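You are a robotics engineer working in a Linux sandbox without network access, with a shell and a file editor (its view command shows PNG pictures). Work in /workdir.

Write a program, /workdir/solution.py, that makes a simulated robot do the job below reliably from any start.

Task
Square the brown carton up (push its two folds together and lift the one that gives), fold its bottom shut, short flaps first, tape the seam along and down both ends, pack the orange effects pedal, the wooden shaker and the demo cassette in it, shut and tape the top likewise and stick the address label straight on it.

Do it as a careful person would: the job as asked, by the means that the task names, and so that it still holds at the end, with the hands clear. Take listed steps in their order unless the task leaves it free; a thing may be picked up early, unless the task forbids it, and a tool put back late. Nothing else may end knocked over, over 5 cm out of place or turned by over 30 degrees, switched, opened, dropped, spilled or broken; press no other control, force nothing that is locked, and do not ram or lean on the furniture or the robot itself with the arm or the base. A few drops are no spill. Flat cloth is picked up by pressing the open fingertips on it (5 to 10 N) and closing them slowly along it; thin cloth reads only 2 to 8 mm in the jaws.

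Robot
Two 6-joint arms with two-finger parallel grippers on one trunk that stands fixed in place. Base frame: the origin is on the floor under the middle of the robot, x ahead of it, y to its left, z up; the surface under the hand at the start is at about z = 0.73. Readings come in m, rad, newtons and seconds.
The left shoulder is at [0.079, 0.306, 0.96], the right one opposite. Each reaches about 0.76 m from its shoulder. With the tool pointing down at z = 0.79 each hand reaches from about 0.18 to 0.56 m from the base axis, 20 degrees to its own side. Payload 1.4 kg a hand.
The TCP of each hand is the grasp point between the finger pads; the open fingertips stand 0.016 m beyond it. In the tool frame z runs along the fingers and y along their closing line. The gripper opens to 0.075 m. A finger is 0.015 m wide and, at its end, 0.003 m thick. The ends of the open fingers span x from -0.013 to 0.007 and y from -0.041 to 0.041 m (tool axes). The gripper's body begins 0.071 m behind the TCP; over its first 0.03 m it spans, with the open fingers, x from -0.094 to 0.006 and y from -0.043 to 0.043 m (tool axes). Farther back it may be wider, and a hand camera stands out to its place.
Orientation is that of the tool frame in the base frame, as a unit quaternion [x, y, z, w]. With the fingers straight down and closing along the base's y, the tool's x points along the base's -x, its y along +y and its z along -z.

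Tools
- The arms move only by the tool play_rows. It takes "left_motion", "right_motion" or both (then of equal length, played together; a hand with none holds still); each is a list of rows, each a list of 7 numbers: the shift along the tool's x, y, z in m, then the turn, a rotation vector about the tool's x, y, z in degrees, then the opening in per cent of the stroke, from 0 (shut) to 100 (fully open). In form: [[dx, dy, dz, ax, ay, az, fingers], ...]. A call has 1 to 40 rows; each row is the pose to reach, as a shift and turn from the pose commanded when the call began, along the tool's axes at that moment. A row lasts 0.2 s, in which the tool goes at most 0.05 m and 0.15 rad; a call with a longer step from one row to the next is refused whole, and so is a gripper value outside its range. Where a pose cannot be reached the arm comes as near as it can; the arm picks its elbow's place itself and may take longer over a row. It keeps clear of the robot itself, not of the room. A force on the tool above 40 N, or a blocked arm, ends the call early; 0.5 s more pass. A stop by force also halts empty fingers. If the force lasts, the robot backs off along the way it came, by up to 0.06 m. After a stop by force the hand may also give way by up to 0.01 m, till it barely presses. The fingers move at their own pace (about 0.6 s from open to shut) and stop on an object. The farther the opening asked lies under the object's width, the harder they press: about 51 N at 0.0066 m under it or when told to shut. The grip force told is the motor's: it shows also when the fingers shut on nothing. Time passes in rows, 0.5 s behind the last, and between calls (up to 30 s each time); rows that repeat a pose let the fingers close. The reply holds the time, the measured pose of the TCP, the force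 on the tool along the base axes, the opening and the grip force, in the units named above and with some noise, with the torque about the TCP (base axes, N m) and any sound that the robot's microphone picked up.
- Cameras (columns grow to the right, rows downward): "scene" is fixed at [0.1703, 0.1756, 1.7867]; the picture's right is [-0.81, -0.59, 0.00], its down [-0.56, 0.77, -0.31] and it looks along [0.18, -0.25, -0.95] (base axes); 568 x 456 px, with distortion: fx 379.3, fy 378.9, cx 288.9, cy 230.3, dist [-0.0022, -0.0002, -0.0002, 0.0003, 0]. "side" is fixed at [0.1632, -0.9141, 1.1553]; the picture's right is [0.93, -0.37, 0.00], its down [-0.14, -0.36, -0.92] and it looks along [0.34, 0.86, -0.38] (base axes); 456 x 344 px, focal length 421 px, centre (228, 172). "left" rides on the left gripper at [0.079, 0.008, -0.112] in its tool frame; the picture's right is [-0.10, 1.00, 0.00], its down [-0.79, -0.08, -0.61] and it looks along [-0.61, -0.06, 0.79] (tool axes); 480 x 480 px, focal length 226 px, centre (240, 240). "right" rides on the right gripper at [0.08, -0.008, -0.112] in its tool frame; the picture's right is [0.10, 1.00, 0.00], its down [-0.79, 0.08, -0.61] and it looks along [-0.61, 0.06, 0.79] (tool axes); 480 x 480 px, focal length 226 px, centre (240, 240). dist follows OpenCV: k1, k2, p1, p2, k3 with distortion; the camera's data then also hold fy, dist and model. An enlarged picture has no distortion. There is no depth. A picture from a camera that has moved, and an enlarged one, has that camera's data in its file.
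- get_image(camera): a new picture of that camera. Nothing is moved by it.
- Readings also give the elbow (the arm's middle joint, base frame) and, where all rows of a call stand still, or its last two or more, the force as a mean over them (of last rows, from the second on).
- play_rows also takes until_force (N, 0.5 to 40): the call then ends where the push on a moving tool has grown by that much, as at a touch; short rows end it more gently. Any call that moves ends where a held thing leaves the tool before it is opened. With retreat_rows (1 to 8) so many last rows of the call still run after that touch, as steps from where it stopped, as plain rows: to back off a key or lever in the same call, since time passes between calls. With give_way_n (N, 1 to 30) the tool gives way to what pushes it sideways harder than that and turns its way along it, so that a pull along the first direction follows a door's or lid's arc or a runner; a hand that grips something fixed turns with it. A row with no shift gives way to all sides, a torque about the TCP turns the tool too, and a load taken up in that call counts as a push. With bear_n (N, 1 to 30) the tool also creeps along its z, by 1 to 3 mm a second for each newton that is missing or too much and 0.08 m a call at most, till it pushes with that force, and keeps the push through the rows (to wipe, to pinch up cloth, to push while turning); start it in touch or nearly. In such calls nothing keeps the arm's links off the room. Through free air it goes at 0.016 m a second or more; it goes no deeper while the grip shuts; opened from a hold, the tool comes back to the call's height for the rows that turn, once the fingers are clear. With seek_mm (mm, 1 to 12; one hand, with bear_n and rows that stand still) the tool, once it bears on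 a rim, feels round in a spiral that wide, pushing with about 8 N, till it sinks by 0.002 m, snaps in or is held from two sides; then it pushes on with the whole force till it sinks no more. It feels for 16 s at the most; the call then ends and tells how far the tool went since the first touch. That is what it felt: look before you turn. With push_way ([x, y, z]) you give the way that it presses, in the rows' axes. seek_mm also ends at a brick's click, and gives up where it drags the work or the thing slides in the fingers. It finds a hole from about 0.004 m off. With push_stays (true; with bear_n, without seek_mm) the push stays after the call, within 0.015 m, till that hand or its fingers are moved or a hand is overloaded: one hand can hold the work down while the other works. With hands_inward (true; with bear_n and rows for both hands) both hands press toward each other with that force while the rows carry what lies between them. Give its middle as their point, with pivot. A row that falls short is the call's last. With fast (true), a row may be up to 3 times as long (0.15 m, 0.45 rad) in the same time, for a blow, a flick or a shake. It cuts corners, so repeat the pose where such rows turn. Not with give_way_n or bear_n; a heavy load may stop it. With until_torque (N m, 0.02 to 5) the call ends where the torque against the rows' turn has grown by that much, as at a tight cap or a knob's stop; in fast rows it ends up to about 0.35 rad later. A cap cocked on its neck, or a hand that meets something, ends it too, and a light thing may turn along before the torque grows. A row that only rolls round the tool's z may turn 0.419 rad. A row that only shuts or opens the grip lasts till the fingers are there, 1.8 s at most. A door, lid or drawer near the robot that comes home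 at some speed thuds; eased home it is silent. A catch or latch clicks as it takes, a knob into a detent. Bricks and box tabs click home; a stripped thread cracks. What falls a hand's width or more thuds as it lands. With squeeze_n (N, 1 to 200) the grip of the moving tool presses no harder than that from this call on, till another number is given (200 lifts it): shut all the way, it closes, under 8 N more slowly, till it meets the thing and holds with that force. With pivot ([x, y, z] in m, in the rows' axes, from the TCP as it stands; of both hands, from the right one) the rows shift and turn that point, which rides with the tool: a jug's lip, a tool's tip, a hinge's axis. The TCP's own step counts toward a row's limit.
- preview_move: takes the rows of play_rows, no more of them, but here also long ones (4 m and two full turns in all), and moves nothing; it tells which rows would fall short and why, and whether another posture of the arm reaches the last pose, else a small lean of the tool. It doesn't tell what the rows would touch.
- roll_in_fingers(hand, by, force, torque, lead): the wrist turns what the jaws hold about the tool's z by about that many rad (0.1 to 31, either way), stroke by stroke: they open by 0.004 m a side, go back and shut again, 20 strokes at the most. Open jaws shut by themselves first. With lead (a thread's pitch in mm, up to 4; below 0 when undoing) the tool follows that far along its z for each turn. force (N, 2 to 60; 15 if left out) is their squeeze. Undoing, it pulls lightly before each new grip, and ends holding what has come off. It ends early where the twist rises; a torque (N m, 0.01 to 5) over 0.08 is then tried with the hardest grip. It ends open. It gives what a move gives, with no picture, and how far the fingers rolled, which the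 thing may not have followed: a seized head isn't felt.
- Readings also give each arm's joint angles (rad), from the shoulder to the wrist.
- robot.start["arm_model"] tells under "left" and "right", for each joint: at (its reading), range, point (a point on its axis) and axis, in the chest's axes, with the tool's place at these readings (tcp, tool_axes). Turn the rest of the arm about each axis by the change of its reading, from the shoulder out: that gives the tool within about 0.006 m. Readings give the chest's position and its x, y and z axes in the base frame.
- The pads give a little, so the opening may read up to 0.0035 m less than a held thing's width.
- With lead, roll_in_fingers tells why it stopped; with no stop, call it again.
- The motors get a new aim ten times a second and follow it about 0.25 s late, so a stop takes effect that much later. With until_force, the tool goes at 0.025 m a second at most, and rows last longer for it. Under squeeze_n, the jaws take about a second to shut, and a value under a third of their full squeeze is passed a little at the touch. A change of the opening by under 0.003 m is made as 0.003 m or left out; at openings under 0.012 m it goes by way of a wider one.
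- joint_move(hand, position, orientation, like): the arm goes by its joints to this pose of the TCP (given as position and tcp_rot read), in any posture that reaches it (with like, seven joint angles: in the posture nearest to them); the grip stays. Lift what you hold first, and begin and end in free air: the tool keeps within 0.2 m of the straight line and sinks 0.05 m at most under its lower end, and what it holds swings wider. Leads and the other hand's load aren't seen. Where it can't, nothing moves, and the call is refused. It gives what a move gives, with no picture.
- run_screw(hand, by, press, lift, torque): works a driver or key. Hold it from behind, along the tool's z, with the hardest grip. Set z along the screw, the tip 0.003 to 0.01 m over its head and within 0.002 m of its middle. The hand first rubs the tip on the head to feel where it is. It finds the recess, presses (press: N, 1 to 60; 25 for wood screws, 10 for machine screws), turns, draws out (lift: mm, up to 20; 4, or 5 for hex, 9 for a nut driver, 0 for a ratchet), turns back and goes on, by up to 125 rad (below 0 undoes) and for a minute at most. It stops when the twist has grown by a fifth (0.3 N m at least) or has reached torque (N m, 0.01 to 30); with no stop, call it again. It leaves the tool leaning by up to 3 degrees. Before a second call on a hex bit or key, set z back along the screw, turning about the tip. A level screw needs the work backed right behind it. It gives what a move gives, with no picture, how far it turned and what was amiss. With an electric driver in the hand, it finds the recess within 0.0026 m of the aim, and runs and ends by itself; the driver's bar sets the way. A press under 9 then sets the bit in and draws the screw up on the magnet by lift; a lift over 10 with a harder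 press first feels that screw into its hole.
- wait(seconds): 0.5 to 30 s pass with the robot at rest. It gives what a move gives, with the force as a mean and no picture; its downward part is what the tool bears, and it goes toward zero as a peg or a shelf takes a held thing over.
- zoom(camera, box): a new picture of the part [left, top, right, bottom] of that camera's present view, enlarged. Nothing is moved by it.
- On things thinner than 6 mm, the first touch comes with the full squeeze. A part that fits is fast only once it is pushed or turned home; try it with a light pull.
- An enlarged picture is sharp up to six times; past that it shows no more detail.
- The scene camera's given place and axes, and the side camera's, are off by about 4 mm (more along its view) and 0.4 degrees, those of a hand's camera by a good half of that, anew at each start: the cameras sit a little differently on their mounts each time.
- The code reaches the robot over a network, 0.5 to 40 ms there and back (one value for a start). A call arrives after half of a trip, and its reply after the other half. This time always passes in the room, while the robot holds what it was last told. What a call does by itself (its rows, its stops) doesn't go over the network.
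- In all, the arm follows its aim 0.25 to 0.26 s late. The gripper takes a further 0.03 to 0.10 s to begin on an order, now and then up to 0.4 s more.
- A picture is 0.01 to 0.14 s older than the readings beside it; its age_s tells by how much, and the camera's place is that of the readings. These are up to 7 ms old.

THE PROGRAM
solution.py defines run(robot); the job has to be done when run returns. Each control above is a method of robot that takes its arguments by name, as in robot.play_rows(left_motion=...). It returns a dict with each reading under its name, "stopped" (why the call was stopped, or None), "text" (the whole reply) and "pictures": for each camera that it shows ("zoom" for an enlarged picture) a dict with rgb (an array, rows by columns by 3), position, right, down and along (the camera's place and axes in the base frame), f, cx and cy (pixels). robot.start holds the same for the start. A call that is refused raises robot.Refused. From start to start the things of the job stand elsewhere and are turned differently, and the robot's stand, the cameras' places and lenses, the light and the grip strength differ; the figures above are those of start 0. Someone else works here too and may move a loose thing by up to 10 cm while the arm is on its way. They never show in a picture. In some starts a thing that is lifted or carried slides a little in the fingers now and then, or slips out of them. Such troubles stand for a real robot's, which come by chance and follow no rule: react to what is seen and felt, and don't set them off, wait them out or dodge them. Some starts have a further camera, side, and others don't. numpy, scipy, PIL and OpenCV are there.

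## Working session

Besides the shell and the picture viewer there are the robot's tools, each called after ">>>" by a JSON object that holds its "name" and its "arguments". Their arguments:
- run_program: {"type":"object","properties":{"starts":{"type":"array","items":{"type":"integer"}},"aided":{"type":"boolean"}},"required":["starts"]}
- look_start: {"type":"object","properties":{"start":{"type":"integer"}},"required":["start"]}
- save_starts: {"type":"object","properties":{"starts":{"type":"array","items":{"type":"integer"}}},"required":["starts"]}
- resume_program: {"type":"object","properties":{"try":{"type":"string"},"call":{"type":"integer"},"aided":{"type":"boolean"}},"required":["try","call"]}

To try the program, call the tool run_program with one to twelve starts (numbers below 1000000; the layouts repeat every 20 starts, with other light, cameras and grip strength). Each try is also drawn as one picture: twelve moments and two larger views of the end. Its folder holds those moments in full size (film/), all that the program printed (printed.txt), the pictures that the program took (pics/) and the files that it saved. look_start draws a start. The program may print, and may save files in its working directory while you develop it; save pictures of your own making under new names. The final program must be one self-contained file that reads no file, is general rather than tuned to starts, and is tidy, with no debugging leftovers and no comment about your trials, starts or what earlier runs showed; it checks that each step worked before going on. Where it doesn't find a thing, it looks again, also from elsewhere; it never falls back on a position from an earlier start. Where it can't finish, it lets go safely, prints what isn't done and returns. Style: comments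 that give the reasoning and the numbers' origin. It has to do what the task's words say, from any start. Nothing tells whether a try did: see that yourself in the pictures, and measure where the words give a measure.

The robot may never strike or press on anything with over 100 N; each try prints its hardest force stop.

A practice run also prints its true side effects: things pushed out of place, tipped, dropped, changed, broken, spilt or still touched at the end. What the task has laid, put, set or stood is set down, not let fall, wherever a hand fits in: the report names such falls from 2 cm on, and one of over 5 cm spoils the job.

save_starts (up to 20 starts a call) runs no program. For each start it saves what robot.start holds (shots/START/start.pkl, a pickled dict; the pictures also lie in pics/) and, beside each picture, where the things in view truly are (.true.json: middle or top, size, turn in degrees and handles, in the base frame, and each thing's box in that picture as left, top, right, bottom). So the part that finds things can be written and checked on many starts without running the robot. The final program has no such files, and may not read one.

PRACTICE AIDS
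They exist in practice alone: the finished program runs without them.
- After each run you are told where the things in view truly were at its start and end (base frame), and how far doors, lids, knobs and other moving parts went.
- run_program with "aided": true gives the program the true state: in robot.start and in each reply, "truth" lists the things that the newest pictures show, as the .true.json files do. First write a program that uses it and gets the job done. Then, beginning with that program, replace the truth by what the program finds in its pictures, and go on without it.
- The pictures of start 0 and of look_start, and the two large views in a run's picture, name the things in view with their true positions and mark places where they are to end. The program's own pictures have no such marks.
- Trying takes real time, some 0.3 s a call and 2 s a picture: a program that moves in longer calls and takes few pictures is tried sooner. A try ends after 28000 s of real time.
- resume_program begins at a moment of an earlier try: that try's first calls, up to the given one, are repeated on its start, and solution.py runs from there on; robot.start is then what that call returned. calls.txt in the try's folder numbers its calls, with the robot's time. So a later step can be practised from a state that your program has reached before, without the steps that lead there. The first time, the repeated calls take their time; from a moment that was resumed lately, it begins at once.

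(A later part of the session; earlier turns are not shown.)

```bash
cd /workdir && cat src/k_open.py src/m_tape.py
```

```text
from j_handle import *

OVERFOLD = 137  # the corners give up to 135 degrees, and from there spring back to about 85


class Opener(Handler):
    """Squares the carton up and stands it on end."""

    def square(self):
        """Open the flat carton to a tube; a harder squeeze is tried if it stays flat."""
        for squeeze in (16, 16, 20, 20, 24, 24):
            self.track("flat", "lying")
            if self.carton.stance != "flat":
                return
            self.spread(squeeze)
        raise Failed("the carton does not open")

    def spread(self, squeeze):
        """Push the two folds together, lift the right one and swing it over, unless the carton stays flat."""
        carton = self.carton
        # A plan: where along the folds (on the walls: a fingertip would wedge in the slots between the flaps), and how far the tube is slid before it is swung over, so that its left wall
        # has room to swing out and its mouth lies clear of the robot.
        at, slide, ahead = grid((-0.022, 0.004, 0.03), (0.0, 0.03, 0.06, 0.09), (-0.04, 0.0, 0.04, 0.08))
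        home, away, u = carton.frame, carton.frame * Pose(xyz(slide, ahead, 0)), carton.frame.R[:, 0]

        # A hand's style: its lean outward (1 is 45 degrees), its lean forward, and its camera's side.
        def pusher(frame, at, style, out=0.0, up=0.0):
            return frame * by_tip(xyz(-0.108 - out, at, up), xyz(style[0], style[1], -1), xyz(0, style[2], 0))

        def lifter(frame, at, style, angle, out=0.0, up=0.0):
            slope = style[0] + (0.7 - style[0]) * min(angle / 60, 1)
            return frame * by_tip(xyz(0.105 + out + 0.15 * cos(angle), at, up + 0.15 * sin(angle)),
                                  xyz(-slope, style[1], -1), xyz(0, style[2], 0))

        def stations(hand, k, style):
            if hand == "left":
                poses = [pusher(home, at[k], style, 0.006, 0.003), pusher(away[k], at[k], style, 0, 0.01)]
            else:
                poses = [lifter(home, at[k], style, 0, 0.015, 0.004)] + [lifter(away[k], at[k], style, a) for a in (90, OVERFOLD)]
            return [(hand, pose, 0.006, []) for pose in poses]

        styles = np.array(grid((1.0, 0.7), (-0.5, -0.1, 0.3, 0.6, 0.9, 1.3), (-1, 1)))
        fancy = -(1 - styles[0]) - 0.3 * np.abs(styles[1] - 0.45) - 0.15 * (styles[2] > 0)
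        chosen = {h: self.styles_for(lambda k, i: stations(h, k, styles[:, i]), len(at), fancy) for h in HANDS}
        lying = copy.copy(carton)
        lying.stance = "lying"
        tube = np.vstack([panel.balls(0.012) for shear in (100, OVERFOLD) for panel in lying.panels(shear)[::4]]
                         + [panel.balls(0.012) for panel in lying.panels(80)[1::4]])
        k = self.arrange([station for h in HANDS for station in stations(h, slice(None), styles[:, chosen[h]])],
                         fancy[chosen["left"]] + fancy[chosen["right"]] - 5 * np.abs(at - 0.004) - 1.5 * np.hypot(slide, ahead)
                         + 15 * np.minimum(away(0, -RIM - FLAP, 0)[:, 0] - 0.22, 0)
                         + 15 * np.minimum(self.ground.depth(away.p) - 0.09, 0), placed(tube, away))
        log("spread", at[k], styles[:, chosen["left"][k]], styles[:, chosen["right"][k]], slide[k], ahead[k])  #D
        away = away[k]

        def left(frame, *offsets):
            return pusher(frame, at[k], styles[:, chosen["left"][k]], *offsets)

        def right(frame, *offsets):
            return lifter(frame, at[k], styles[:, chosen["right"][k]], *offsets)

        def touch_down(hand, pose, outward):
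            """Land beside a fold, and close to it: a leaning fingertip that is slid along the bench digs in."""
            for _ in range(3):
                self.settle(hand, pose.moved(0.014 * UP))
                height = self.land(hand, pose)
                if height < 0.004:
                    break
                pose = pose.moved(0.006 * outward)
            log("landed", hand, round(height, 4), np.round(home.inv()(self.tip(hand)), 3))  #D
            return height

        # The right fingers stand 6 mm apart: the lower is a skid, the upper seats in the groove between the layers.
        self.reach("left", left(home, 0.003, 0.04), 0.0)
        self.reach("right", right(home, 0, 0.01, 0.04), 0.006)
        if not self.confirm("right", carton):
            return
        low = 0.003 + touch_down("left", left(home, 0.003, 0.003), -u)
        skid = 0.004 + touch_down("right", right(home, 0, 0.01, 0.004), u)

        def push(force, angle, pose, down=0.0, frame=home, rise=0.0):
            way = u * cos(0.42 * angle) + UP * sin(0.42 * angle)  # from the one fingertip to the other
            hold_down = 0.0 if rise else 0.5 + 0.2 * force
            self.move({"left": self.pressing("left", left(frame, 0, low + rise), force * u - hold_down * UP),
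                       "right": self.pressing("right", pose.moved(rise * UP), -force * way - down * UP)},
                      speed=0.04, spin=15, hold=2)
            log(now(self), "push", force, angle, np.round(home.inv()(self.tip("left")), 3), np.round(home.inv()(self.tip("right")), 3))  #D
            return np.linalg.norm(self.tip("left") - self.tip("right"))

        push(4, 0, right(home, 0, 0.003, skid), 0.5)
        flat = push(10, 0, right(home, 0, 0.003, skid), 1)
        push(squeeze - 3, 0, right(home, 0, 0.003, skid + 0.008), -0.5)
        for angle, share in ((8, 1), (15, 1), (25, 0.8), (40, 0.6)):
            apart = push(share * squeeze, angle, right(home, angle, 0, skid - 0.003))
        peek(self, "40") #D
        # Open to 40 degrees, the folds are 21 mm nearer. Else it has only been tilted, or a finger has slid over its fold.
        if not 0.01 < flat - apart < 0.035 or self.tip("left")[2] > BENCH + 0.015:
            push(5, 20, right(home, 20, 0, skid))
            push(0, 0, right(home, 0, 0.003, skid + 0.005))
            self.glide({"left": left(home, 0.03, 0.05), "right": right(home, 0, 0.03, 0.05)})
            return
        for angle, force in ((60, 6), (80, 4.5), (92, 4)):
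            push(force, angle, right(home, angle, 0, skid - 0.003))
        if slide[k] or ahead[k]:
            for frame in (home, away):
                push(4, 92, right(frame, 92), 0, frame, 0.006)
        push(2.5, 102, right(away, 102), 5, away)
        peek(self, "104") #D

        def swing(angle, down, sideways=0.0):
            self.move({"right": self.pressing("right", right(away, angle, 0.002, 0.003), -sideways * u - down * UP)}, speed=0.04, hold=2)
            log(now(self), "push", down, angle, np.round(away.inv()(self.tip("right")), 3), np.round(self.force("right") @ home.R, 1))  #D

        # Past the upright and pressed down at its top edge, the tube stays put without the left hand.
        swing(106, 7, 1.5)
        carton.frame = away
        carton.reshape(stance="lying", shear=OVERFOLD)
        self.glide({"left": [left(away, 0.017, 0.02), left(away, 0.06, 0.1)]})
        self.park("left", self.obstacles(carton), carton.solid()[0].corners())
        for angle, down in ((115, 7), (127, 5), (OVERFOLD, 5)):
            swing(angle, down, 0.3)
        peek(self, "over") #D
        for angle, down in ((120, 1), (105, 0), (88, 0)):
            swing(angle, down)
        self.move({"right": self.cmd["right"].moved(0.05 * u + 0.05 * UP)}, speed=0.05)
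        carton.reshape(shear=85)

    def stand_up(self, goals, liking):
        """Pinch the upper flap of the lying carton and lift, so that it swings up; set it down at one of `goals`."""
        carton = self.carton
        length, height, bite = carton.depth() + RIM + FLAP, 2 * SHORT * sin(carton.shear) + CARD, 0.024
        # The carton swings about the far edge of its lower wall, which slides on the bench from `start` to `end`.
        start = carton.frame * Pose((0, carton.depth(), 0))
        edge = Pose((2 * SHORT * cos(carton.shear), -length, height - CARD / 2))  # of the upper flap, from there
        shell = np.vstack([block.balls(0.015) for block in carton.blocks]) - (0, carton.depth(), 0, 0)
        # A plan: the goal; the camera's side; the tool's lean along the flap, its place on the flap, and how far
        # short of upright the carton is let go (from 31 degrees short it rocks onto its end).
        goal, side, sway, along, short = grid(np.arange(len(goals.p)), (-1, 1), (-20, 0, 20), (-0.03, 0.0), (0, 7, 14))
        end = (goals * Pose((-SHORT * cos(carton.shear), -height / 2, 0)))[goal]
        axes = turn(vec(0, 1, 0), sway) @ aim(-UP, xyz(side, 0, 0))

        def sliding(share):
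            return flat_pose(*(start.p + share * (end.p - start.p))[:, :2].T,
                             place_of(start)[2] + share * wrap(bearing(end.R[..., 0]) - place_of(start)[2]))

        def tilted(tilt, share):
            return sliding(share) * Pose(R=turn(vec(1, 0, 0), -tilt))

        def pinch(tilt, share, lean, back=0.0):
            """The tool, leaning forward, with the flap's edge between its pads."""
            point = (tilted(tilt, share) * edge)(xyz(along, 0, 0)[:, None])[:, 0]
            return tipped(point, sliding(share).R @ turn(vec(1, 0, 0), lean) @ axes) * Pose((bite - back) * UP)

        stages = [(10, 0.08, 45), (20, 0.2, 45), (32, 0.35, 45), (45, 0.54, 45), (60, 0.75, 30), (74, 0.9, 16), (90 - short, 1, short)]
        poses = [pinch(0, 0, 45, 0.05), pinch(0, 0, 45)] + [pinch(*stage) for stage in stages]
        poses += [pinch(90, 1, short), pinch(90, 1, short, 0.04)]
        swept = np.concatenate([placed(shell, tilted(*stage[:2])) for stage in stages[1::2] + [(90, 1)]], 1)
        k = self.arrange([("right", pose, 0.04, []) for pose in poses[:2] + poses[4::2]],
                         liking[goal] - np.abs(sway) / 100 - 5 * np.abs(along) - short / 70, swept)
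        log("stand", place_of(goals[goal[k]]), side[k], sway[k], along[k], short[k])  #D
        poses = [pose[k] for pose in poses]
        # Coming at 45 degrees, the upper finger takes the flap's face while the lower one passes under its edge.
        raised = bite / 2 * unit(start.R[:, 1] + UP)
        self.reach("right", poses[0].moved(raised), bite + 0.016)
        self.settle("right", poses[1].moved(raised))
        self.move({"right": [0.0]}, hold=6, squeeze_n=10)
        self.move({"right": poses[2:6]}, speed=0.08, spin=25)
        self.move({"right": poses[6:-2]}, speed=0.08, spin=25, squeeze_n=200, hold=1)
        self.move({"right": [0.03] * 3 + poses[-2:]}, speed=0.06)
        carton.frame = goals[goal[k]]
        carton.reshape(stance="standing")
        self.track("lying")
from l_fold import *

ROLLER, ROLLER_RADIUS = vec(0.1415, -0.05, 0.029), 0.012  # the roller's middle, in the gun's frame
END = LONG + CARD / 2 + ROLLER_RADIUS  # from the carton's middle to that of a roller on an end wall
LEG = 0.062  # how far down the ends the roller goes; the tape stops about 15 mm short of that
STICK = 6.0  # N on the roller: the tape sticks where it is rolled on with about 4, and the joints' friction takes up to 2
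ANCHOR = 13.0  # N on the carton's top keep it from sliding under that, at a friction of 0.3 both above and below
SIDE = {"left": -1, "right": 1}


def strip(top):
    """The roller's place along the seam and over the top, and the gun's pitch, at the turning points of a strip.

    The tape wraps the roller on one side only, so the gun has to pitch forward as it goes round the carton. On a high
    carton it pitches further, which keeps its handle under the left arm. At 39 degrees its blade meets the last wall.
    """
    return ((-END - 0.02, -0.055, -10), (-END, 0.012, -10), (0.04, 0.012, 25),
            (END, 0.012, np.interp(top, (0.105, 0.179), (62, 78))), (END, -LEG, 50), (END, -LEG, 33), (END + 0.03, -LEG, 45))


def gun_at(frame, top, along, up, pitch):
    """The gun's frame with its roller over the seam, which it follows from right to left."""
    return frame * Pose((-along, 0, top + up), aim(vec(0, -1, 0), vec(sin(pitch), 0, -cos(pitch)))) * Pose(-ROLLER)


def leaning(azimuth, lean, roll):
    """Tool axes that lean from straight down toward an azimuth; at roll 0 the camera is underneath."""
    return aim(heading(azimuth) * sin(lean)[..., None] - UP * cos(lean)[..., None], -UP) @ turn(UP, roll)


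def holding(frame, top, lean, yaw=0.0):
    """The open left hand with one fingertip on each long flap."""
    return frame * tipped(xyz(-0.03, 0, top), leaning(yaw + 0 * lean, lean, 0))


def least_gap(some, others):
    """The gap between two sets of balls, for each of a stack of them."""
    a, b = some[..., :3], others[..., :3]
    square = dot(a, a)[..., None] + dot(b, b)[..., None, :] - 2 * a @ b.swapaxes(-1, -2)
    return (np.sqrt(np.abs(square)) - some[..., 3, None] - others[..., None, :, 3]).min((-1, -2))


def tape_contrast(picture, middles, across):
    """How much redder and how much lighter a strip is at these points than beside it; 1 is the least that tape shows.

    Tape goes 0.7 of the step from card's colour to its roll's (0.2 in deep shade), or shines where it mirrors a lamp.
    Bare card differs by under 0.05 in both. Places that the robot hides are left out.
    """
    pixels = picture.view.pixel((middles[:, None] + np.outer((-0.012, 0.012, -0.042, 0.042), across)).reshape(-1, 3))
    tint, light = log_colour(picture.view.rgb)
    step = vec(*TINTS["tape"]) - TINTS["card"]
    images = (tint @ step / (step @ step) / 0.12, light / 0.12)
    contrast = np.column_stack([sample(image, pixels).reshape(-1, 4) @ vec(1, 1, -1, -1) / 2 for image in images])
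    log("tape", np.round(contrast.T, 1).tolist())  #D
    return contrast[sample(picture.hidden * 1.0, pixels).reshape(-1, 4).max(1) == 0]


class Taper(Folder):
    """Tapes the seam with the tape gun."""

    def strip_room(self, frames, top):
        """The right hand's stations for a strip, and the balls that the gun goes through."""
        guns = [gun_at(frames, top, *point) for point in strip(top)]
        balls = np.vstack([block.balls(0.025) for block in self.things["tape gun"].blocks])
        return ([("right", gun * gun_grasp(True), 0.024, []) for gun in guns], np.concatenate([placed(balls, gun) for gun in guns], -2))

    def anchors(self, frames, top, styles):
        """For each frame: the left hand pressing on the far flap, past the gun at the left end; and its ease."""
        left, right = self.arm["left"], self.arm["right"]
        guns = [gun_at(frames, top, *point) for point in strip(top)[3:6]]
        balls = np.vstack([block.balls(0.02) for block in self.things["tape gun"].blocks])
        swept = np.concatenate([placed(balls, gun) for gun in guns], -2)
        passing = np.concatenate([guard_balls(right, right.pushing(gun * gun_grasp(True), (GUN_WEIGHT * UP, gun(GUN_MIDDLE)), (force, gun(ROLLER))))
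                                  for gun, force in zip(guns, (-STICK * UP, STICK * frames.R[..., 0], STICK * frames.R[..., 0]))], -2)
        lid = span((-LONG, LONG), (-SHORT, SHORT), (0, top))
        poses, eases = [], []
        for along, *angles in zip(*styles):
            tool = tipped(vec(-along, 0.04, top), leaning(*angles))
            pose = frames * tool
            room = np.minimum(least_gap(arm_balls(left, left.solve(pose)[0], hand_balls(0.0))[:, 16:], swept),
                              least_gap(guard_balls(left, self.pressing("left", pose, -ANCHOR * UP)), passing))
            poses.append(pose)
            # Pressed down near its corner, the carton would swing round that.
            eases.append(np.minimum(self.ease("left", pose, self.fixed(), (), 0.0), room / 0.03) - 10 * max(along - 0.06, 0)
                         - (clearance(placed(hand_balls(0.0)[8:], tool), [lid]) < 0.001))
        best = np.argmax(eases, 0), np.arange(len(frames.p))
        return Pose.stack(poses)[best], np.array(eases)[best]

    def seal(self):
        """Tape the seam, and once more if there are bare places."""
        for _ in range(3):
            try:
                self.tape()
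            except Slipped:
                self.lift_off("left")
                self.lost("right")
            self.track()
            if self.taped():
                return
        raise Failed("the tape does not cover the seam")

    def seam_contrast(self):
        seam = self.carton.frame(xyz(np.linspace(-0.097, 0.097, 17), 0, self.carton.top()))
        across = self.carton.frame.R[:, 1]
        sides = np.vstack([seam + 0.045 * across, seam - 0.045 * across])
        self.clear_view(sides, self.obstacles())
        return tape_contrast(self.look("scene", sides), seam, across)

    def taped(self):
        """Whether there is tape on the whole seam, and 45 mm down both ends."""
        frame, contrasts = self.carton.frame, [self.seam_contrast()]
        for hand, side in SIDE.items():
            leg = frame(xyz(side * (LONG + CARD / 2), 0, self.carton.top() - vec(0.015, 0.025, 0.035, 0.045)))
            self.face(hand, leg.mean(0), side * frame.R[:, 0])
            contrasts.append(tape_contrast(self.look(hand), leg, frame.R[:, 1]))
            self.park(hand, self.obstacles(), np.vstack(self.carton.shape()))
        return np.abs(np.vstack(contrasts)).max(1).min(initial=9) > 1

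    def tape(self):
        carton = self.carton
        top = carton.top()
        stations, swept = self.strip_room(Pose.stack([carton.frame]), top)
        self.arrange(stations, 0.0, swept)
        self.park("left", self.obstacles())
        self.fetch(self.things["tape gun"], uses(self.things["tape gun"]))
        rest, tool = self.last_seen, self.held["right"][1]
        self.travel("right", self.bearing_load("right", gun_at(carton.frame, top, -END - 0.04, 0, -10) * tool), self.obstacles(), 0.15)
        self.check_hold("right")
        self.hold_shut(top)
        self.first_end(top)
        # The tape keeps the flaps shut from here on, and the roller's own pressure keeps the carton in its place.
        self.lift_off("left", -0.5 * carton.frame.R[:, 0])
        self.move({"left": [0.0]})
        self.park("left", self.obstacles() + [Cloud("gun", swept[0])])
        self.second_end(top)
        self.lift_off("left")
        self.park("left", self.obstacles(), np.vstack(carton.shape()))
        self.put("right", rest)

    def lift_off(self, hand, aside=0.0):
        now = self.pose(hand)
        self.move({hand: [now, now.moved(0.04 * (UP + aside))]}, speed=0.07)

    def hold_shut(self, top):
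        """Press both long flaps down with the left hand, which also keeps the carton from sliding under the roller.

        Each flap takes 6.5 N near its edge. The less the hand leans, the harder it can press.
        """
        carton = self.carton
        lean, yaw = grid(np.arange(20, 66, 5), np.arange(-30, 31, 10))
        poses = holding(carton.frame, top, lean, yaw)
        ease = self.rate([("left", poses.moved(rise * UP), 0.06, [carton.body()]) for rise in (0, 0.06)], self.obstacles(carton)[1:])
        pose = poses[int((np.minimum(3 * ease, 1) - np.abs(yaw) / 100 - lean / 50).argmax())]
        log("holder", round(ease.max(), 2), np.round(pose.R[:, 2] @ carton.frame.R, 2))  #D
        push = 0.2 * carton.frame.R[:, 0] - UP
        self.reach("left", pose.moved(0.08 * UP), 0.06)
        self.move({"left": [pose.moved(0.045 * UP), self.pressing("left", pose.moved(0.02 * UP), 8 * push), 0.04]}, speed=0.06, hold=2)
        for share in (0.8, 1):
            # A hand that the flaps still hold up lags by that much more.
            high = max(self.tip("left")[2] - BENCH - top - 0.006, 0)
            self.move({"left": self.pressing("left", pose.moved(share * high * UP), 16 * push)}, speed=0.03, hold=2)
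        peek(self, f"held {carton.frame.inv()(self.tip('left'))} {self.force('left')}")  #D
        carton.flaps[2:] = 90
        carton.reshape()

    def roller(self, top):
        """Where the roller is: along the seam, and over the top."""
        x, _, z = self.carton.frame.inv()((self.pose("right") * self.held["right"][1].inv())(ROLLER))
        return -x, z - top

    def roll(self, top, along, up, pitch, forward=0.0, down=0.0, hold=1):
        """Bring the roller to a place and have it push there with these forces; returns where it has got to."""
        frame, tool = self.carton.frame, self.held["right"][1]
        gun = gun_at(frame, top, along, up, pitch)
        command = self.bearing_load("right", gun * tool, (-forward * frame.R[:, 0] - down * UP, gun(ROLLER)))
        self.move({"right": command}, speed=0.04, spin=15, hold=hold)
        self.check_hold("right")
        log(now(self), "roll", np.round([along * 1000, up * 1000, pitch, forward, down]), np.round(1000 * frame.inv()((self.pose("right") * tool.inv())(ROLLER)) * (-1, 1, 1) - (0, 0, 1000 * top)), np.round((self.force("right") + 4.3 * UP) @ frame.R))  #D
        return self.roller(top)

    def first_end(self, top):
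        """Roll the tape up the right end and onto the top."""
        self.roll(top, *strip(top)[0])
        # Where the roller meets the wall tells where the carton is, as the gun lies in the hand.
        wall = -END
        self.carton.frame *= Pose((wall - self.roll(top, wall + 0.002, -LEG, -10, 2.5, hold=2)[0], 0, 0))
        self.roll(top, wall, -LEG, -10, STICK)
        self.roll(top, wall, 0, -10, STICK)
        peek(self, "leg", self.carton.frame(LONG, 0, top - 0.03), 0.09)  #D
        # Under pressure the roller would snap over the edge and run on loose, so it is set down anew just behind it.
        self.roll(top, wall, 0.004, -10, 0, hold=0)
        for along in wall + vec(0.02, 0.025, 0.03):
            self.roll(top, along - 0.008, 0.024, -10, hold=0)
            self.roll(top, along, 0.018, -10, hold=0)
            level = self.roll(top, along, ROLLER_RADIUS, -10, 0.1, STICK + 1)[1]
            if level > 0.003:
                break
        else:
            level = ROLLER_RADIUS  # with the tape stuck on, the only way out is to go on and cut it
        self.roll(top, -0.04, level, -8, 0.6, STICK + 1, hold=2)
        peek(self, "first end", self.carton.frame(LONG, 0, top - 0.03), 0.09)  #D

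    def second_end(self, top):
        """Roll on along the seam and down the left end, and cut the tape."""
        level, steep, u = self.roller(top)[1], strip(top)[3][2], self.carton.frame.R[:, 0]
        for along, pitch in ((0.02, 15), (0.05, 35), (0.07, 55), (0.085, steep)):
            along, level = self.roll(top, along, level, pitch, 0.6, STICK + 1, hold=2)
        peek(self, "top")  #D
        # A push on the wall would shove the carton away, so the left hand pins it down and pulls against that.
        styles = grid((0.03, 0.045, 0.06, 0.075, 0.09), np.arange(-60, -14, 15), (55, 65), np.arange(-90, 1, 30))
        poses, ease = self.anchors(Pose.stack([self.carton.frame]), top, styles)
        log("anchor", np.round(ease, 2), self.carton.frame.inv()(poses[0](0, 0, TIP)))  #D
        self.travel("left", poses[0].moved(0.025 * UP), self.obstacles())
        self.move({"left": [poses[0], self.pressing("left", poses[0], -ANCHOR * UP - 2.5 * u)]}, speed=0.08, hold=1)
        peek(self, f"anchor {self.carton.frame.inv()(self.tip('left'))} {self.force('left')}")  #D
        for along in np.arange(along + 0.006, END + 0.015, 0.006):
            wall, up = self.roll(top, along, level, steep, 0.6, STICK if along < LONG else 4)
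            if up < level - 0.008:
                break
        level -= ROLLER_RADIUS
        wall = self.roll(top, wall, level - 0.009, steep, -1.5)[0]
        for down, pitch in ((0.009, steep), (0.035, (steep + 50) / 2), (LEG, 50)):
            self.roll(top, wall, level - down, pitch, -STICK, 0.6)
        peek(self, f"second end {self.carton.frame.inv()(self.tip('left'))} {self.force('left')}")  #D
        wall, up = self.roller(top)
        for pitch in (42, 33):
            self.roll(top, wall, up, pitch, -3, hold=2)
        self.roll(top, wall + 0.035, up, 45)
        peek(self, "cut")  #D
```

```bash
cd /workdir && cat src/n_turn.py src/o_pack.py; for s in 0 5; do echo == $s; grep -n "arrange\|shift\|places\|work" runs/092_start$s/log.txt | cut -c1-200 | tail -12; done
```

```text
from m_tape import *

# The carton's height with the one end shut, and then with both.
FIRST_TOP, SECOND_TOP = FLAP + 2 * RIM + CARD / 2, 2 * RIM + CARD
# Held between two fingertips under its centre of gravity and a little in front of it, the carton swings over when lifted,
# and hangs 38 degrees short of upright. Their way from there: up, down till its edge is on the bench, and round that edge.
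SWING = [vec(0, *point) for point in ((0, 0), (0, 0.02), (0, 0.045), (-0.01, 0.07), (-0.03, 0.045), (-0.02, 0.032),
                                      (-0.007, 0.015), (0, -0.004))]
PIVOT = vec(0, -0.026, 0.089)
SWING_ROOM = span((-0.108, 0.108), (-0.17, 0.1), (0.02, 0.27))


class Turner(Taper):
    """Chooses where the carton is worked on, brings it there and turns it over."""

    def work_room(self, frames, tops):
        """The stations that matter most for the choice of a work place, and the balls swept there."""
        stations, swept = [], [placed(self.footprint().balls(0.02), frames)]
        for top in tops:
            own, balls = self.strip_room(frames, top)
            stations += own + [("left", holding(frames, top + rise, 45), 0.06, []) for rise in (0, 0.06)]
            swept.append(balls)
        if FIRST_TOP in tops:
            swept.append(placed(SWING_ROOM.balls(0.02), frames))
        return stations, np.concatenate(swept, -2)

    @staticmethod
    def footprint():
        """The standing carton, with room for the shift that turning it over brings."""
        return span((-0.108, 0.108), (-0.13, 0.08), (0, FIRST_TOP))

    def work_places(self, tops, frames=None):
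        """Frames for the standing carton, the best first, and their worth for closing it at these heights."""
        frames = frames or flat_pose(*grid(np.arange(0.38, 0.53, 0.02), np.arange(-0.32, -0.07, 0.02), np.arange(-70, -45, 4)))
        worth, ease = self.judge(*self.work_room(frames, tops))
        worth += 15 * np.minimum(self.ground.depth(frames(self.footprint().corners()[::2] * 0.8)).min(-1), 0)
        # Of equally good places, those in the middle of what the arms can do leave the most room for error.
        worth -= 2 * np.linalg.norm(frames.p[:, :2] - (0.45, -0.2), axis=1) + np.abs(bearing(frames.R[..., 0]) + 57) / 100
        order = np.argsort(-worth)[:300]
        frames, worth, ease = frames[order], worth[order], ease[order]
        styles = np.array([(0.06, -45, 65, -60), (0.06, -45, 65, -30), (0.03, -45, 65, -60), (0.085, -45, 65, -45), (0.085, -30, 65, -30)], float).T
        worth += comfort(np.min([ease] + [self.anchors(frames, top, styles)[1] for top in tops], 0)) - comfort(ease)
        order = np.argsort(-worth)[:24]
        log("places", np.round(place_of(frames[order[0]]), 3), np.round(worth[order[[0, -1]]], 2))  #D
        return frames[order], worth[order]

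    def reserve(self, tops):
        """Keep the best work place free of loose things from now on."""
        stations, swept = self.work_room(self.work_places(tops)[0][:1], tops)
        self.zone = [self.room_for(stations, 0, swept)]

    def bring_to_work(self, tops):
        """Slide the carton back if it has strayed to where the gun can't follow it."""
        for _ in range(3):
            here = self.work_places(tops, Pose.stack([self.carton.frame]))[1][0]
            frames, worth = self.work_places(tops)
            if here > min(worth[0] - 0.35, 0.9):
                return
            self.drag(frames, worth)

    def turn_over(self):
        """Turn the carton from its open end onto the taped one."""
        carton = self.carton
        taped = np.median(self.seam_contrast(), 0)
        for pivot in PIVOT - np.outer((0, 0.004, 0.01, 0.018), (0, 1, 0)):
            self.swing(pivot)
            carton.reshape(sealed=True, flaps=np.zeros(4), folded=0)
            self.track("lying")
            self.stand((SECOND_TOP,))
            # The two ends have the same outline; only the tape tells them apart.
            if np.linalg.norm(np.median(self.seam_contrast(), 0) - taped) > 0.6 * np.linalg.norm(taped):
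                self.reserve((SECOND_TOP,))
                return self.bring_to_work((SECOND_TOP,))
            carton.reshape(sealed=False, flaps=np.full(4, 90.0))
        raise Failed("the carton does not turn over")

    def stand(self, tops):
        for _ in range(3):
            if self.carton.stance == "lying":
                self.stand_up(*self.work_places(tops))
        if self.carton.stance == "lying":
            raise Failed("the carton does not stand up")

    def swing(self, pivot):
        carton = self.carton
        frame, u = carton.frame, carton.frame.R[:, 0]
        # The carton turns between the hands, so they keep outside the planes of its end walls.
        slab = [span((-0.108, 0.108), (-0.2, 0.115), (-0.05, 0.3)).within(frame)]
        axes = {h: frame.R @ turn(vec(0, 1, 0), SIDE[h] * 90) @ orientations(60) for h in HANDS}

        def tool(hand, style, k, gap=0.0):
            return tipped(frame(pivot + SWING[k]) + SIDE[hand] * (LONG + CARD / 2 + gap) * u, axes[hand][style])

        def stations(hand, style):
            return [(hand, tool(hand, style, k, gap), 0.0, slab) for k, gap in ((0, 0.03), (0, 0), (3, 0))]

        style = {h: self.styles_for(lambda _, i: stations(h, i), 1, 0.5 * np.abs(axes[h][..., 2] @ u)) for h in HANDS}
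        self.arrange([station for h in HANDS for station in stations(h, style[h])], 0.0, placed(SWING_ROOM.balls(0.02), frame)[None])
        style = {h: style[h][0] for h in HANDS}
        log("swing", [np.round(axes[h][style[h]][:, 2] @ frame.R, 2) for h in HANDS])  #D

        def squeezing(hand, k, force=5.0):
            """Enough to bear the carton's 1 N, and too little to keep it from swinging."""
            return self.pressing(hand, tool(hand, style[hand], k), -SIDE[hand] * force * u + 0.5 * UP)

        for h in HANDS:
            self.reach(h, tool(h, style[h], 1, 0.03), 0.0)
        self.move({h: [tool(h, style[h], 0, 0.012), squeezing(h, 0, 2), squeezing(h, 0)] for h in HANDS}, speed=0.04, hold=2)
        peek(self, "swing " + " ".join(f"{np.round(1000 * frame.inv()(self.tip(h)))} {np.round(self.force(h) @ frame.R)}" for h in HANDS))  #D
        self.move({h: [squeezing(h, k) for k in (1, 2, 3)] for h in HANDS}, speed=0.04, hold=12)
        peek(self, "hangs")  #D
        self.move({h: [squeezing(h, k) for k in range(4, len(SWING))] for h in HANDS}, speed=0.03, hold=2)
        peek(self, "down")  #D
        self.move({h: [tool(h, style[h], -1), tool(h, style[h], 1, 0.03)] for h in HANDS}, speed=0.05)
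        carton.frame = frame * Pose((0, 2 * pivot[1], 0))
        for h in HANDS:
            self.park(h, self.obstacles(), np.vstack(carton.shape()))
from n_turn import *


def stowing(frame, along, height, lean):
    """The right hand in or over the open carton, with its camera over the near flap."""
    return frame * by_tip(xyz(along, STOW_TIP[1] + 0.0005 * (STOW_LEAN - lean), height), xyz(0, -sin(lean), -cos(lean)), vec(0, -1, 0))


class Packer(Turner):
    """Packs the three things."""

    def pack(self, thing):
        for _ in range(3):
            self.fetch(thing, uses(thing))
            try:
                return self.stow(thing)
            except Slipped:
                self.lost("right")
        raise Failed(f"the {thing.name} keeps slipping out of the hand")

    def stow(self, thing):
        """Lower what the right hand holds into the carton."""
        for _ in range(3):
            way = self.hold_over(thing)
            if self.confirm("right", self.carton):
                break
        # The arm's errors are taken out while the thing still hangs free; once it touches, it would drag the carton along.
        for pose in way[1:]:
            error = np.clip(self.cmd["right"].p - self.pose("right").p, -0.012, 0.012)
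            self.glide({"right": pose.moved(error)}, speed=0.07, hold=1)
        for _ in range(2):
            high = self.tip("right")[2] - BENCH - STOW_TIP[2]
            if high > 0.001:
                self.move({"right": self.cmd["right"].moved(-min(high, 0.008) * UP)}, speed=0.04, hold=1)
        self.check_hold("right")
        log("release", np.round(1000 * self.carton.frame.inv()(self.tip("right"))), self.force("right"), self.width("right"))  #D
        self.move({"right": [self.width("right") + 0.009]}, hold=3)
        self.let_go("right", None)
        self.glide({"right": way[::-1]}, speed=0.1)

    def hold_over(self, thing):
        """Bring a thing over its place in the carton; returns the tool's way down from there."""
        carton, along = self.carton, STOWAGE[thing.name][0]
        # High up the wrist can't hold the tool upright, so it leans away from the robot there.
        leans = np.arange(-5, -41, -5)
        hanging = placed(self.load["right"], stowing(Pose(), 0, 0, leans))
        heights = carton.blocks[0].half[2] * 2 + 0.015 - (hanging[..., 2] - hanging[..., 3]).min(-1)
        ease = self.ease("right", stowing(carton.frame, along, heights, leans), self.obstacles(carton))
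        k = int((np.minimum(ease, 0.6) + leans / 200).argmax())
        way = [stowing(carton.frame, along, height, np.interp(height, (0.1, heights[k]), (STOW_LEAN, leans[k])))
               for height in np.linspace(heights[k], STOW_TIP[2] + 0.008, 6)]
        log("stow", thing.name, leans[k], round(heights[k], 3), np.round(ease[k], 2), np.round(self.arm["right"].solve(Pose.stack(way))[1], 2))  #D
        self.make_way("right", self.room_for([("right", Pose.stack([pose]), 0.05, []) for pose in way[::2]], 0))
        self.travel("right", self.bearing_load("right", way[0]), self.obstacles(), speed=0.15)
        self.check_hold("right")
        return way
== 0
19:places [  0.38  -0.24 -66.  ] [0.78 0.12]
21:arrange 1 -0.93 -3.73 [0.99, 1.0, -0.93, 1.0, 1.0]
25:  File "/workdir/src/k_open.py", line 49, in spread
26:    k = self.arrange([station for h in HANDS for station in stations(h, slice(None), styles[:, chosen[h]])],
30:  File "/workdir/src/j_handle.py", line 157, in arrange
35:places [  0.38  -0.24 -66.  ] [0.78 0.12]
37:arrange 18 -0.78 -3.92 [1.0, 0.97, -0.78, 1.0, 1.0]
41:  File "/workdir/src/k_open.py", line 49, in spread
42:    k = self.arrange([station for h in HANDS for station in stations(h, slice(None), styles[:, chosen[h]])],
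46:  File "/workdir/src/j_handle.py", line 157, in arrange
51:    k = self.arrange([station for h in HANDS for station in stations(h, slice(None), styles[:, chosen[h]])],
55:  File "/workdir/src/j_handle.py", line 157, in arrange
== 5
182:    self.arrange([station for h in HANDS for station in stations(h, style[h])], 0.0, placed(SWING_ROOM.balls(0.02), frame)[None])
184:  File "/workdir/src/j_handle.py", line 157, in arrange
190:arrange 0 -0.2 -0.79 [1.0, 1.0, 1.0, -0.19, -0.2, 0.19]
192:  File "/workdir/src/q_job.py", line 61, in attempt
195:  File "/workdir/src/n_turn.py", line 66, in turn_over
198:  File "/workdir/src/n_turn.py", line 98, in swing
199:    self.arrange([station for h in HANDS for station in stations(h, style[h])], 0.0, placed(SWING_ROOM.balls(0.02), frame)[None])
201:  File "/workdir/src/j_handle.py", line 157, in arrange
208:  File "/workdir/src/n_turn.py", line 66, in turn_over
211:  File "/workdir/src/n_turn.py", line 98, in swing
212:    self.arrange([station for h in HANDS for station in stations(h, style[h])], 0.0, placed(SWING_ROOM.balls(0.02), frame)[None])
214:  File "/workdir/src/j_handle.py", line 157, in arrange
```

```bash
cd /workdir && awk '/MARK close1/{f=1} f' runs/092_start7/log.txt | grep -v "^  \|^$" | cut -c1-150 | head -120
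```

```text
MARK close1 call 225 t=375 real 175
arrange 0 0.69 1.35 [1.0, 1.0, 1.0, 0.69, 1.0, 1.0, 1.0]
shift tape gun right 3.51 [ 0.5598 -0.598  14.6646] [ 0.5  -0.54 45.  ]
confirm tape gun 0.83 [ 7.5 -4.9 -0.7]
[235 t=389] taken tape gun right 0.0218 [ 0.5  -0.   -0.87]
confirm tape gun 0.98 [ 3.5 -0.3 -0.1]
[252 t=416] taken tape gun right 0.0218 [ 0.26 -0.   -0.97]
holder 0.89 [ 0.71 -0.   -0.71]
[259 t=437] peek held [-0.0321  0.0006  0.1777] [-1.5  2.1 13.3] th=90 bbf=90 fbf=90 lbf=94 rbf=90 [0.348, -0.253, 0.856] -62 90
[260 t=440] roll [-140.  -55.  -10.    0.    0.] [-141.    0.  -55.] [ 1. -1. -0.]
[261 t=442] roll [-118.  -62.  -10.    2.    0.] [-121.    0.  -61.] [3. 1. 1.]
[262 t=444] roll [-120.  -62.  -10.    6.    0.] [-116.    0.  -60.] [6. 1. 1.]
[263 t=446] roll [-120.    0.  -10.    6.    0.] [-116.   -0.   -4.] [ 5.  0. -0.]
[264 t=446] peek leg th=90 bbf=90 fbf=90 lbf=94 rbf=90 [0.348, -0.253, 0.856] -62 90
[265 t=448] roll [-120.    4.  -10.    0.    0.] [-118.   -0.    6.] [-1. -0.  0.]
[266 t=449] roll [-108.   24.  -10.    0.    0.] [-109.    1.   21.] [ 0.  0. -1.]
[267 t=450] roll [-100.   18.  -10.    0.    0.] [-102.    1.   20.] [ 1. -0.  0.]
[268 t=452] roll [-100.   12.  -10.    0.    7.] [-101.   -2.    9.] [ 1. -0.  7.]
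[269 t=455] roll [-40.   9.  -8.   1.   7.] [-44.   1.   9.] [1. 1. 6.]
[270 t=455] peek first end th=90 bbf=90 fbf=90 lbf=94 rbf=90 [0.348, -0.253, 0.856] -62 90
[274 t=468] roll [20.  9. 15.  1.  7.] [22.  1.  9.] [1. 0. 7.]
[275 t=472] roll [50.  9. 35.  1.  7.] [53.  0.  9.] [1. 0. 7.]
[276 t=475] roll [70.  9. 55.  1.  7.] [71.  0.  8.] [ 2. -0.  8.]
[277 t=478] roll [85.  8. 78.  1.  7.] [83. -1.  6.] [ 1. -1.  6.]
[278 t=478] peek top th=90 bbf=90 fbf=90 lbf=94 [0.348, -0.253, 0.856] -62 90
anchor [0.61] [-0.06    0.04    0.1792]
[281 t=486] peek anchor [-0.0623  0.0421  0.1759] [-0.6 -0.4 12.6] th=90 bbf=90 fbf=90 lbf=94 rbf=90 [0.348, -0.253, 0.856] -62 90
[282 t=487] roll [89.  6. 78.  1.  6.] [86. -1.  6.] [1. 0. 7.]
[283 t=488] roll [95.  6. 78.  1.  6.] [94. -0.  6.] [ 2. -1.  6.]
[284 t=488]   !! ['right hand out of reach, approached as far as the arm can: row 1 (row 1: the arm would meet the other arm; short by 0.005 m and 0.0
[284 t=488] roll [101.   6.  78.   1.   6.] [94. -0.  6.] [1. 0. 7.]
[285 t=489]   !! ['right hand out of reach, approached as far as the arm can: row 1 (row 1: the arm would meet the other arm; short by 0.006 m and 0.0
[285 t=489] roll [107.   6.  78.   1.   4.] [94. -0.  6.] [ 1. -1.  5.]
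[286 t=490]   !! ['right hand out of reach, approached as far as the arm can: row 1 (row 1: the arm would meet the other arm; short by 0.006 m and 0.0
[286 t=490] roll [113.   6.  78.   1.   4.] [94. -0.  6.] [ 1. -1.  5.]
[287 t=491]   !! ['right hand out of reach, approached as far as the arm can: row 1 (row 1: the arm would meet the other arm; short by 0.006 m and 0.0
[287 t=491] roll [119.   6.  78.   1.   4.] [95. -0.  6.] [1. 1. 6.]
[288 t=491]   !! ['right hand out of reach, approached as far as the arm can: row 1 (row 1: the arm would meet the other arm; short by 0.006 m and 0.0
[288 t=491] roll [125.   6.  78.   1.   4.] [95. -0.  6.] [ 0. -1.  7.]
[289 t=492]   !! ['right hand out of reach, approached as far as the arm can: row 1 (row 1: the arm would meet the other arm; short by 0.006 m and 0.0
[289 t=492] roll [131.   6.  78.   1.   4.] [95. -0.  6.] [ 2. -1.  6.]
[290 t=494] roll [ 95. -15.  78.  -2.   0.] [50. -7.  6.] [-1.  0.  6.]
[291 t=497] roll [ 50. -15.  78.  -6.   1.] [-14. -30.   7.] [-2.  0.  5.]
[292 t=498] roll [ 50. -41.  64.  -6.   1.] [-35. -34.   6.] [-1.  1.  8.]
[293 t=500] roll [ 50. -68.  50.  -6.   1.] [-58. -31.   0.] [-2.  0. 12.]
[294 t=500] peek second end [-0.0623  0.0426  0.1762] [-0.1 -0.6 11.4] th=90 bbf=90 fbf=90 lbf=94 rbf=90 [0.348, -0.253, 0.856] -62 90
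[295 t=505] roll [-58.   0.  42.  -3.   0.] [-120.  -15.  -14.] [ 1. -1.  0.]
[296 t=507] roll [-58.   0.  33.  -3.   0.] [-120.   -6.  -10.] [-1. -0. -0.]
[297 t=510] roll [-23.   0.  45.   0.   0.] [-97. -31.  -9.] [ 5. -2.  1.]
[298 t=510] peek cut th=90 bbf=90 fbf=90 lbf=94 rbf=90 [0.318, -0.231, 0.857] -74 90
resync right 0.047 0.04
[308 t=534] track 0.94 [  0.387  -0.113 -54.144] 88 [90. 74. 90. 90.] | true th=90 lbf=94 rbf=90 [0.323, -0.155, 0.856] -54 90 err [ 0. -0.  1.] -0.1
tape [[7.9, 7.8, 8.2, 7.9, 8.0, 7.7, 7.9, 7.8, 7.9, 8.0, 7.9, 8.3, 7.9, 8.0, 8.3, 8.5, 8.5], [-1.4, -1.4, -1.6, -1.4, -1.5, -1.3, -1.2, -1.4, -1.2, -1
tape [[0.1, -0.0, 0.1, -0.0], [-0.1, -0.0, 0.1, 0.1]]
resync right 0.033 0.05
tape [[7.8, 7.7, -0.9, -3.7], [3.4, 3.5, -1.3, 1.2]]
resync right 0.02 0.09
arrange 0 -0.81 -3.25 [1.0, 1.0, 1.0, -0.81, 0.28, 1.0, 0.08]
TROUBLE Traceback (most recent call last):
a_base.Failed: there is no room for the hands
[324 t=567] track 0.92 [  0.405  -0.11  -62.079] 89 [71. 63. 54. 90.] | true th=90 bbf=90 fbf=90 lbf=94 rbf=90 [0.336, -0.143, 0.856] -63 90 err [ 0. 
[325 t=567] track 0.92 [  0.404  -0.109 -62.281] 89 [71. 62. 53. 90.] | true th=90 bbf=90 fbf=90 lbf=94 rbf=90 [0.336, -0.143, 0.856] -63 90 err [-0. 
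[326 t=567] track 0.92 [  0.405  -0.11  -62.227] 89 [73. 60. 53. 90.] | true th=90 bbf=90 fbf=90 lbf=94 rbf=90 [0.336, -0.143, 0.856] -63 90 err [ 0. 
arrange 0 0.13 0.52 [1.0, 1.0, 1.0, 0.13, 0.91, 1.0, 0.77]
resync right 0.006 0.1
confirm tape gun 0.0 [309.6 -95.2 -86.9]
TROUBLE _tape.py", line 125, in tape
a_base.Failed: the tape gun is not to be seen
[406 t=699] track 0.93 [  0.405  -0.11  -62.207] 88 [71. 62. 54. 90.] | true th=90 fbf=90 lbf=94 [0.336, -0.143, 0.856] -63 90 err [-0. -1.  1.] 0.8
[407 t=699] track 0.92 [  0.404  -0.109 -62.361] 88 [72. 62. 53. 90.] | true th=90 fbf=90 lbf=94 [0.336, -0.143, 0.856] -63 90 err [-1.  1.  1.] 0.6
[408 t=699] track 0.92 [  0.405  -0.11  -62.331] 89 [72. 61. 53. 90.] | true th=90 fbf=90 lbf=94 [0.336, -0.143, 0.856] -63 90 err [ 0. -1.  1.] 0.7
arrange 0 0.14 0.57 [1.0, 1.0, 1.0, 0.14, 0.91, 1.0, 0.78]
confirm tape gun 0.0 [173.   23.9 -92.6]
TROUBLE _tape.py", line 125, in tape
a_base.Failed: the tape gun is not to be seen
a_base.Failed: the tape gun is not to be seen
[487 t=827] peek failed th=90 lbf=94 [0.336, -0.143, 0.856] -63 90
```

```bash
cd /workdir && ls -t t/ | head -20; cat t/ckl.py; cat t/r6.py; cat t/p15.py | head -70
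```

```text
p15.py
r7.py
f5.py
ed.py
ckl.py
f4.py
p14.py
r6.py
f3.py
f2.py
p13.py
p12.py
f1.py
q4.py
p11.py
r5.py
q3.py
q2.py
e3.py
e2.py
from off import *
import builtins, types
builtins.log=print; builtins.peek=lambda *a,**k:None; builtins.now=lambda b:''
def load(run,name,cls):
    d=glob.glob(f'/workdir/runs/{run}*')[0]
    k=[l.split() for l in open(d+'/marks.txt') if l.split()[0]==name][-1][2]
    d,start,_,_=pickle.load(open(f'/workdir/ck/{k}.pkl','rb'))
    b=cls(types.SimpleNamespace(start=start)); b.__dict__.update(d)
    def play(rows,options):
        for h in rows[-1]: b.cmd[h],b.grip[h]=rows[-1][h]
        setq(b,{h:b.arm[h].solve(b.cmd[h])[0] for h in HANDS})
        for h in HANDS: b.state[h+'_grip_width']=b.grip[h] if h not in b.held else 0.022
        m=min(b.arm[h].solve(Pose.stack([r[h][0] for r in rows]))[1].min() for h in rows[0])
        if m<0: print('   !! out of reach',list(rows[0]),round(m,2))
    b.play=play; b.wait=lambda *a:None; b.track=lambda *a:None; b.confirm=lambda *a:True; b.find=lambda *a:None
    return b
def pic(b,run,name,cam='scene'):
    import json; from PIL import Image
    d=glob.glob(f'/workdir/runs/{run}*')[0]; j=json.load(open(f'{d}/pics/{name}.json')); j['rgb']=np.array(Image.open(f'{d}/pics/{name}.png').convert('RGB'))
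    return b.develop(cam,j)
from r2 import *
from o_pack import *
class Dev(Packer):
    def __init__(s,r): super().__init__(r); B[0]=s
T1,T2=FIRST_TOP,SECOND_TOP
def square(b): b.reserve((T1,T2)); b.square(); errors(b)
def inside(b,tag):
    c=b.carton
    b.face('right',c.frame(0,-0.01,0.02),UP); p=b.look('right'); save('in_'+tag,p.view.rgb); keep('in_'+tag,(p,c.frame,b.state.get('truth')))
    log('inside',*[f"{t['name'][-6:]} {np.round(1000*c.frame.inv()(np.array(t['centre'])))} {round(wrap(t['yaw']-bearing(c.frame.R[:,0]),180))} {t['tilt']}" for t in b.state['truth'] if any(k in t['name'] for k in ('pedal','shaker','cassette'))])
def pk(name):
    def f(b): b.pack(b.things[name]); inside(b,name[:3]); b.track()
    return f
def turnover(b): b.turn_over(); b.reserve((T2,)); b.bring_to_work((T2,))
def close(T):
    def f(b): b.close(); b.bring_to_work((T,))
    return f
STEPS=[('survey',survey),('square',square),('stand',lambda b:b.stand((T1,T2))),('close1',close(T1)),('seal1',Dev.seal),('turn',turnover),
 ('pedal',pk('effects pedal')),('shaker',pk('shaker')),('cassette',pk('cassette')),('close2',close(T2)),('seal2',Dev.seal)]
def run(robot): stages(robot,Dev,STEPS)
from ckl import *
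from q_job import *
builtins.carton_truth=lambda b:''
b=load('090_start10','close1',Worker)
b.carton.reshape(sealed=True,flaps=np.full(4,90.)); g=b.things['tape gun']; g.home=g.frame; g.frame=flat_pose(0.58,-0.52,-90)
b.look=lambda c='scene',p=None: pic(b,'090_start10','278_zoom')
try: b.label()
except Failed as e: print(e)
b.tidy(); b.withdraw()
```

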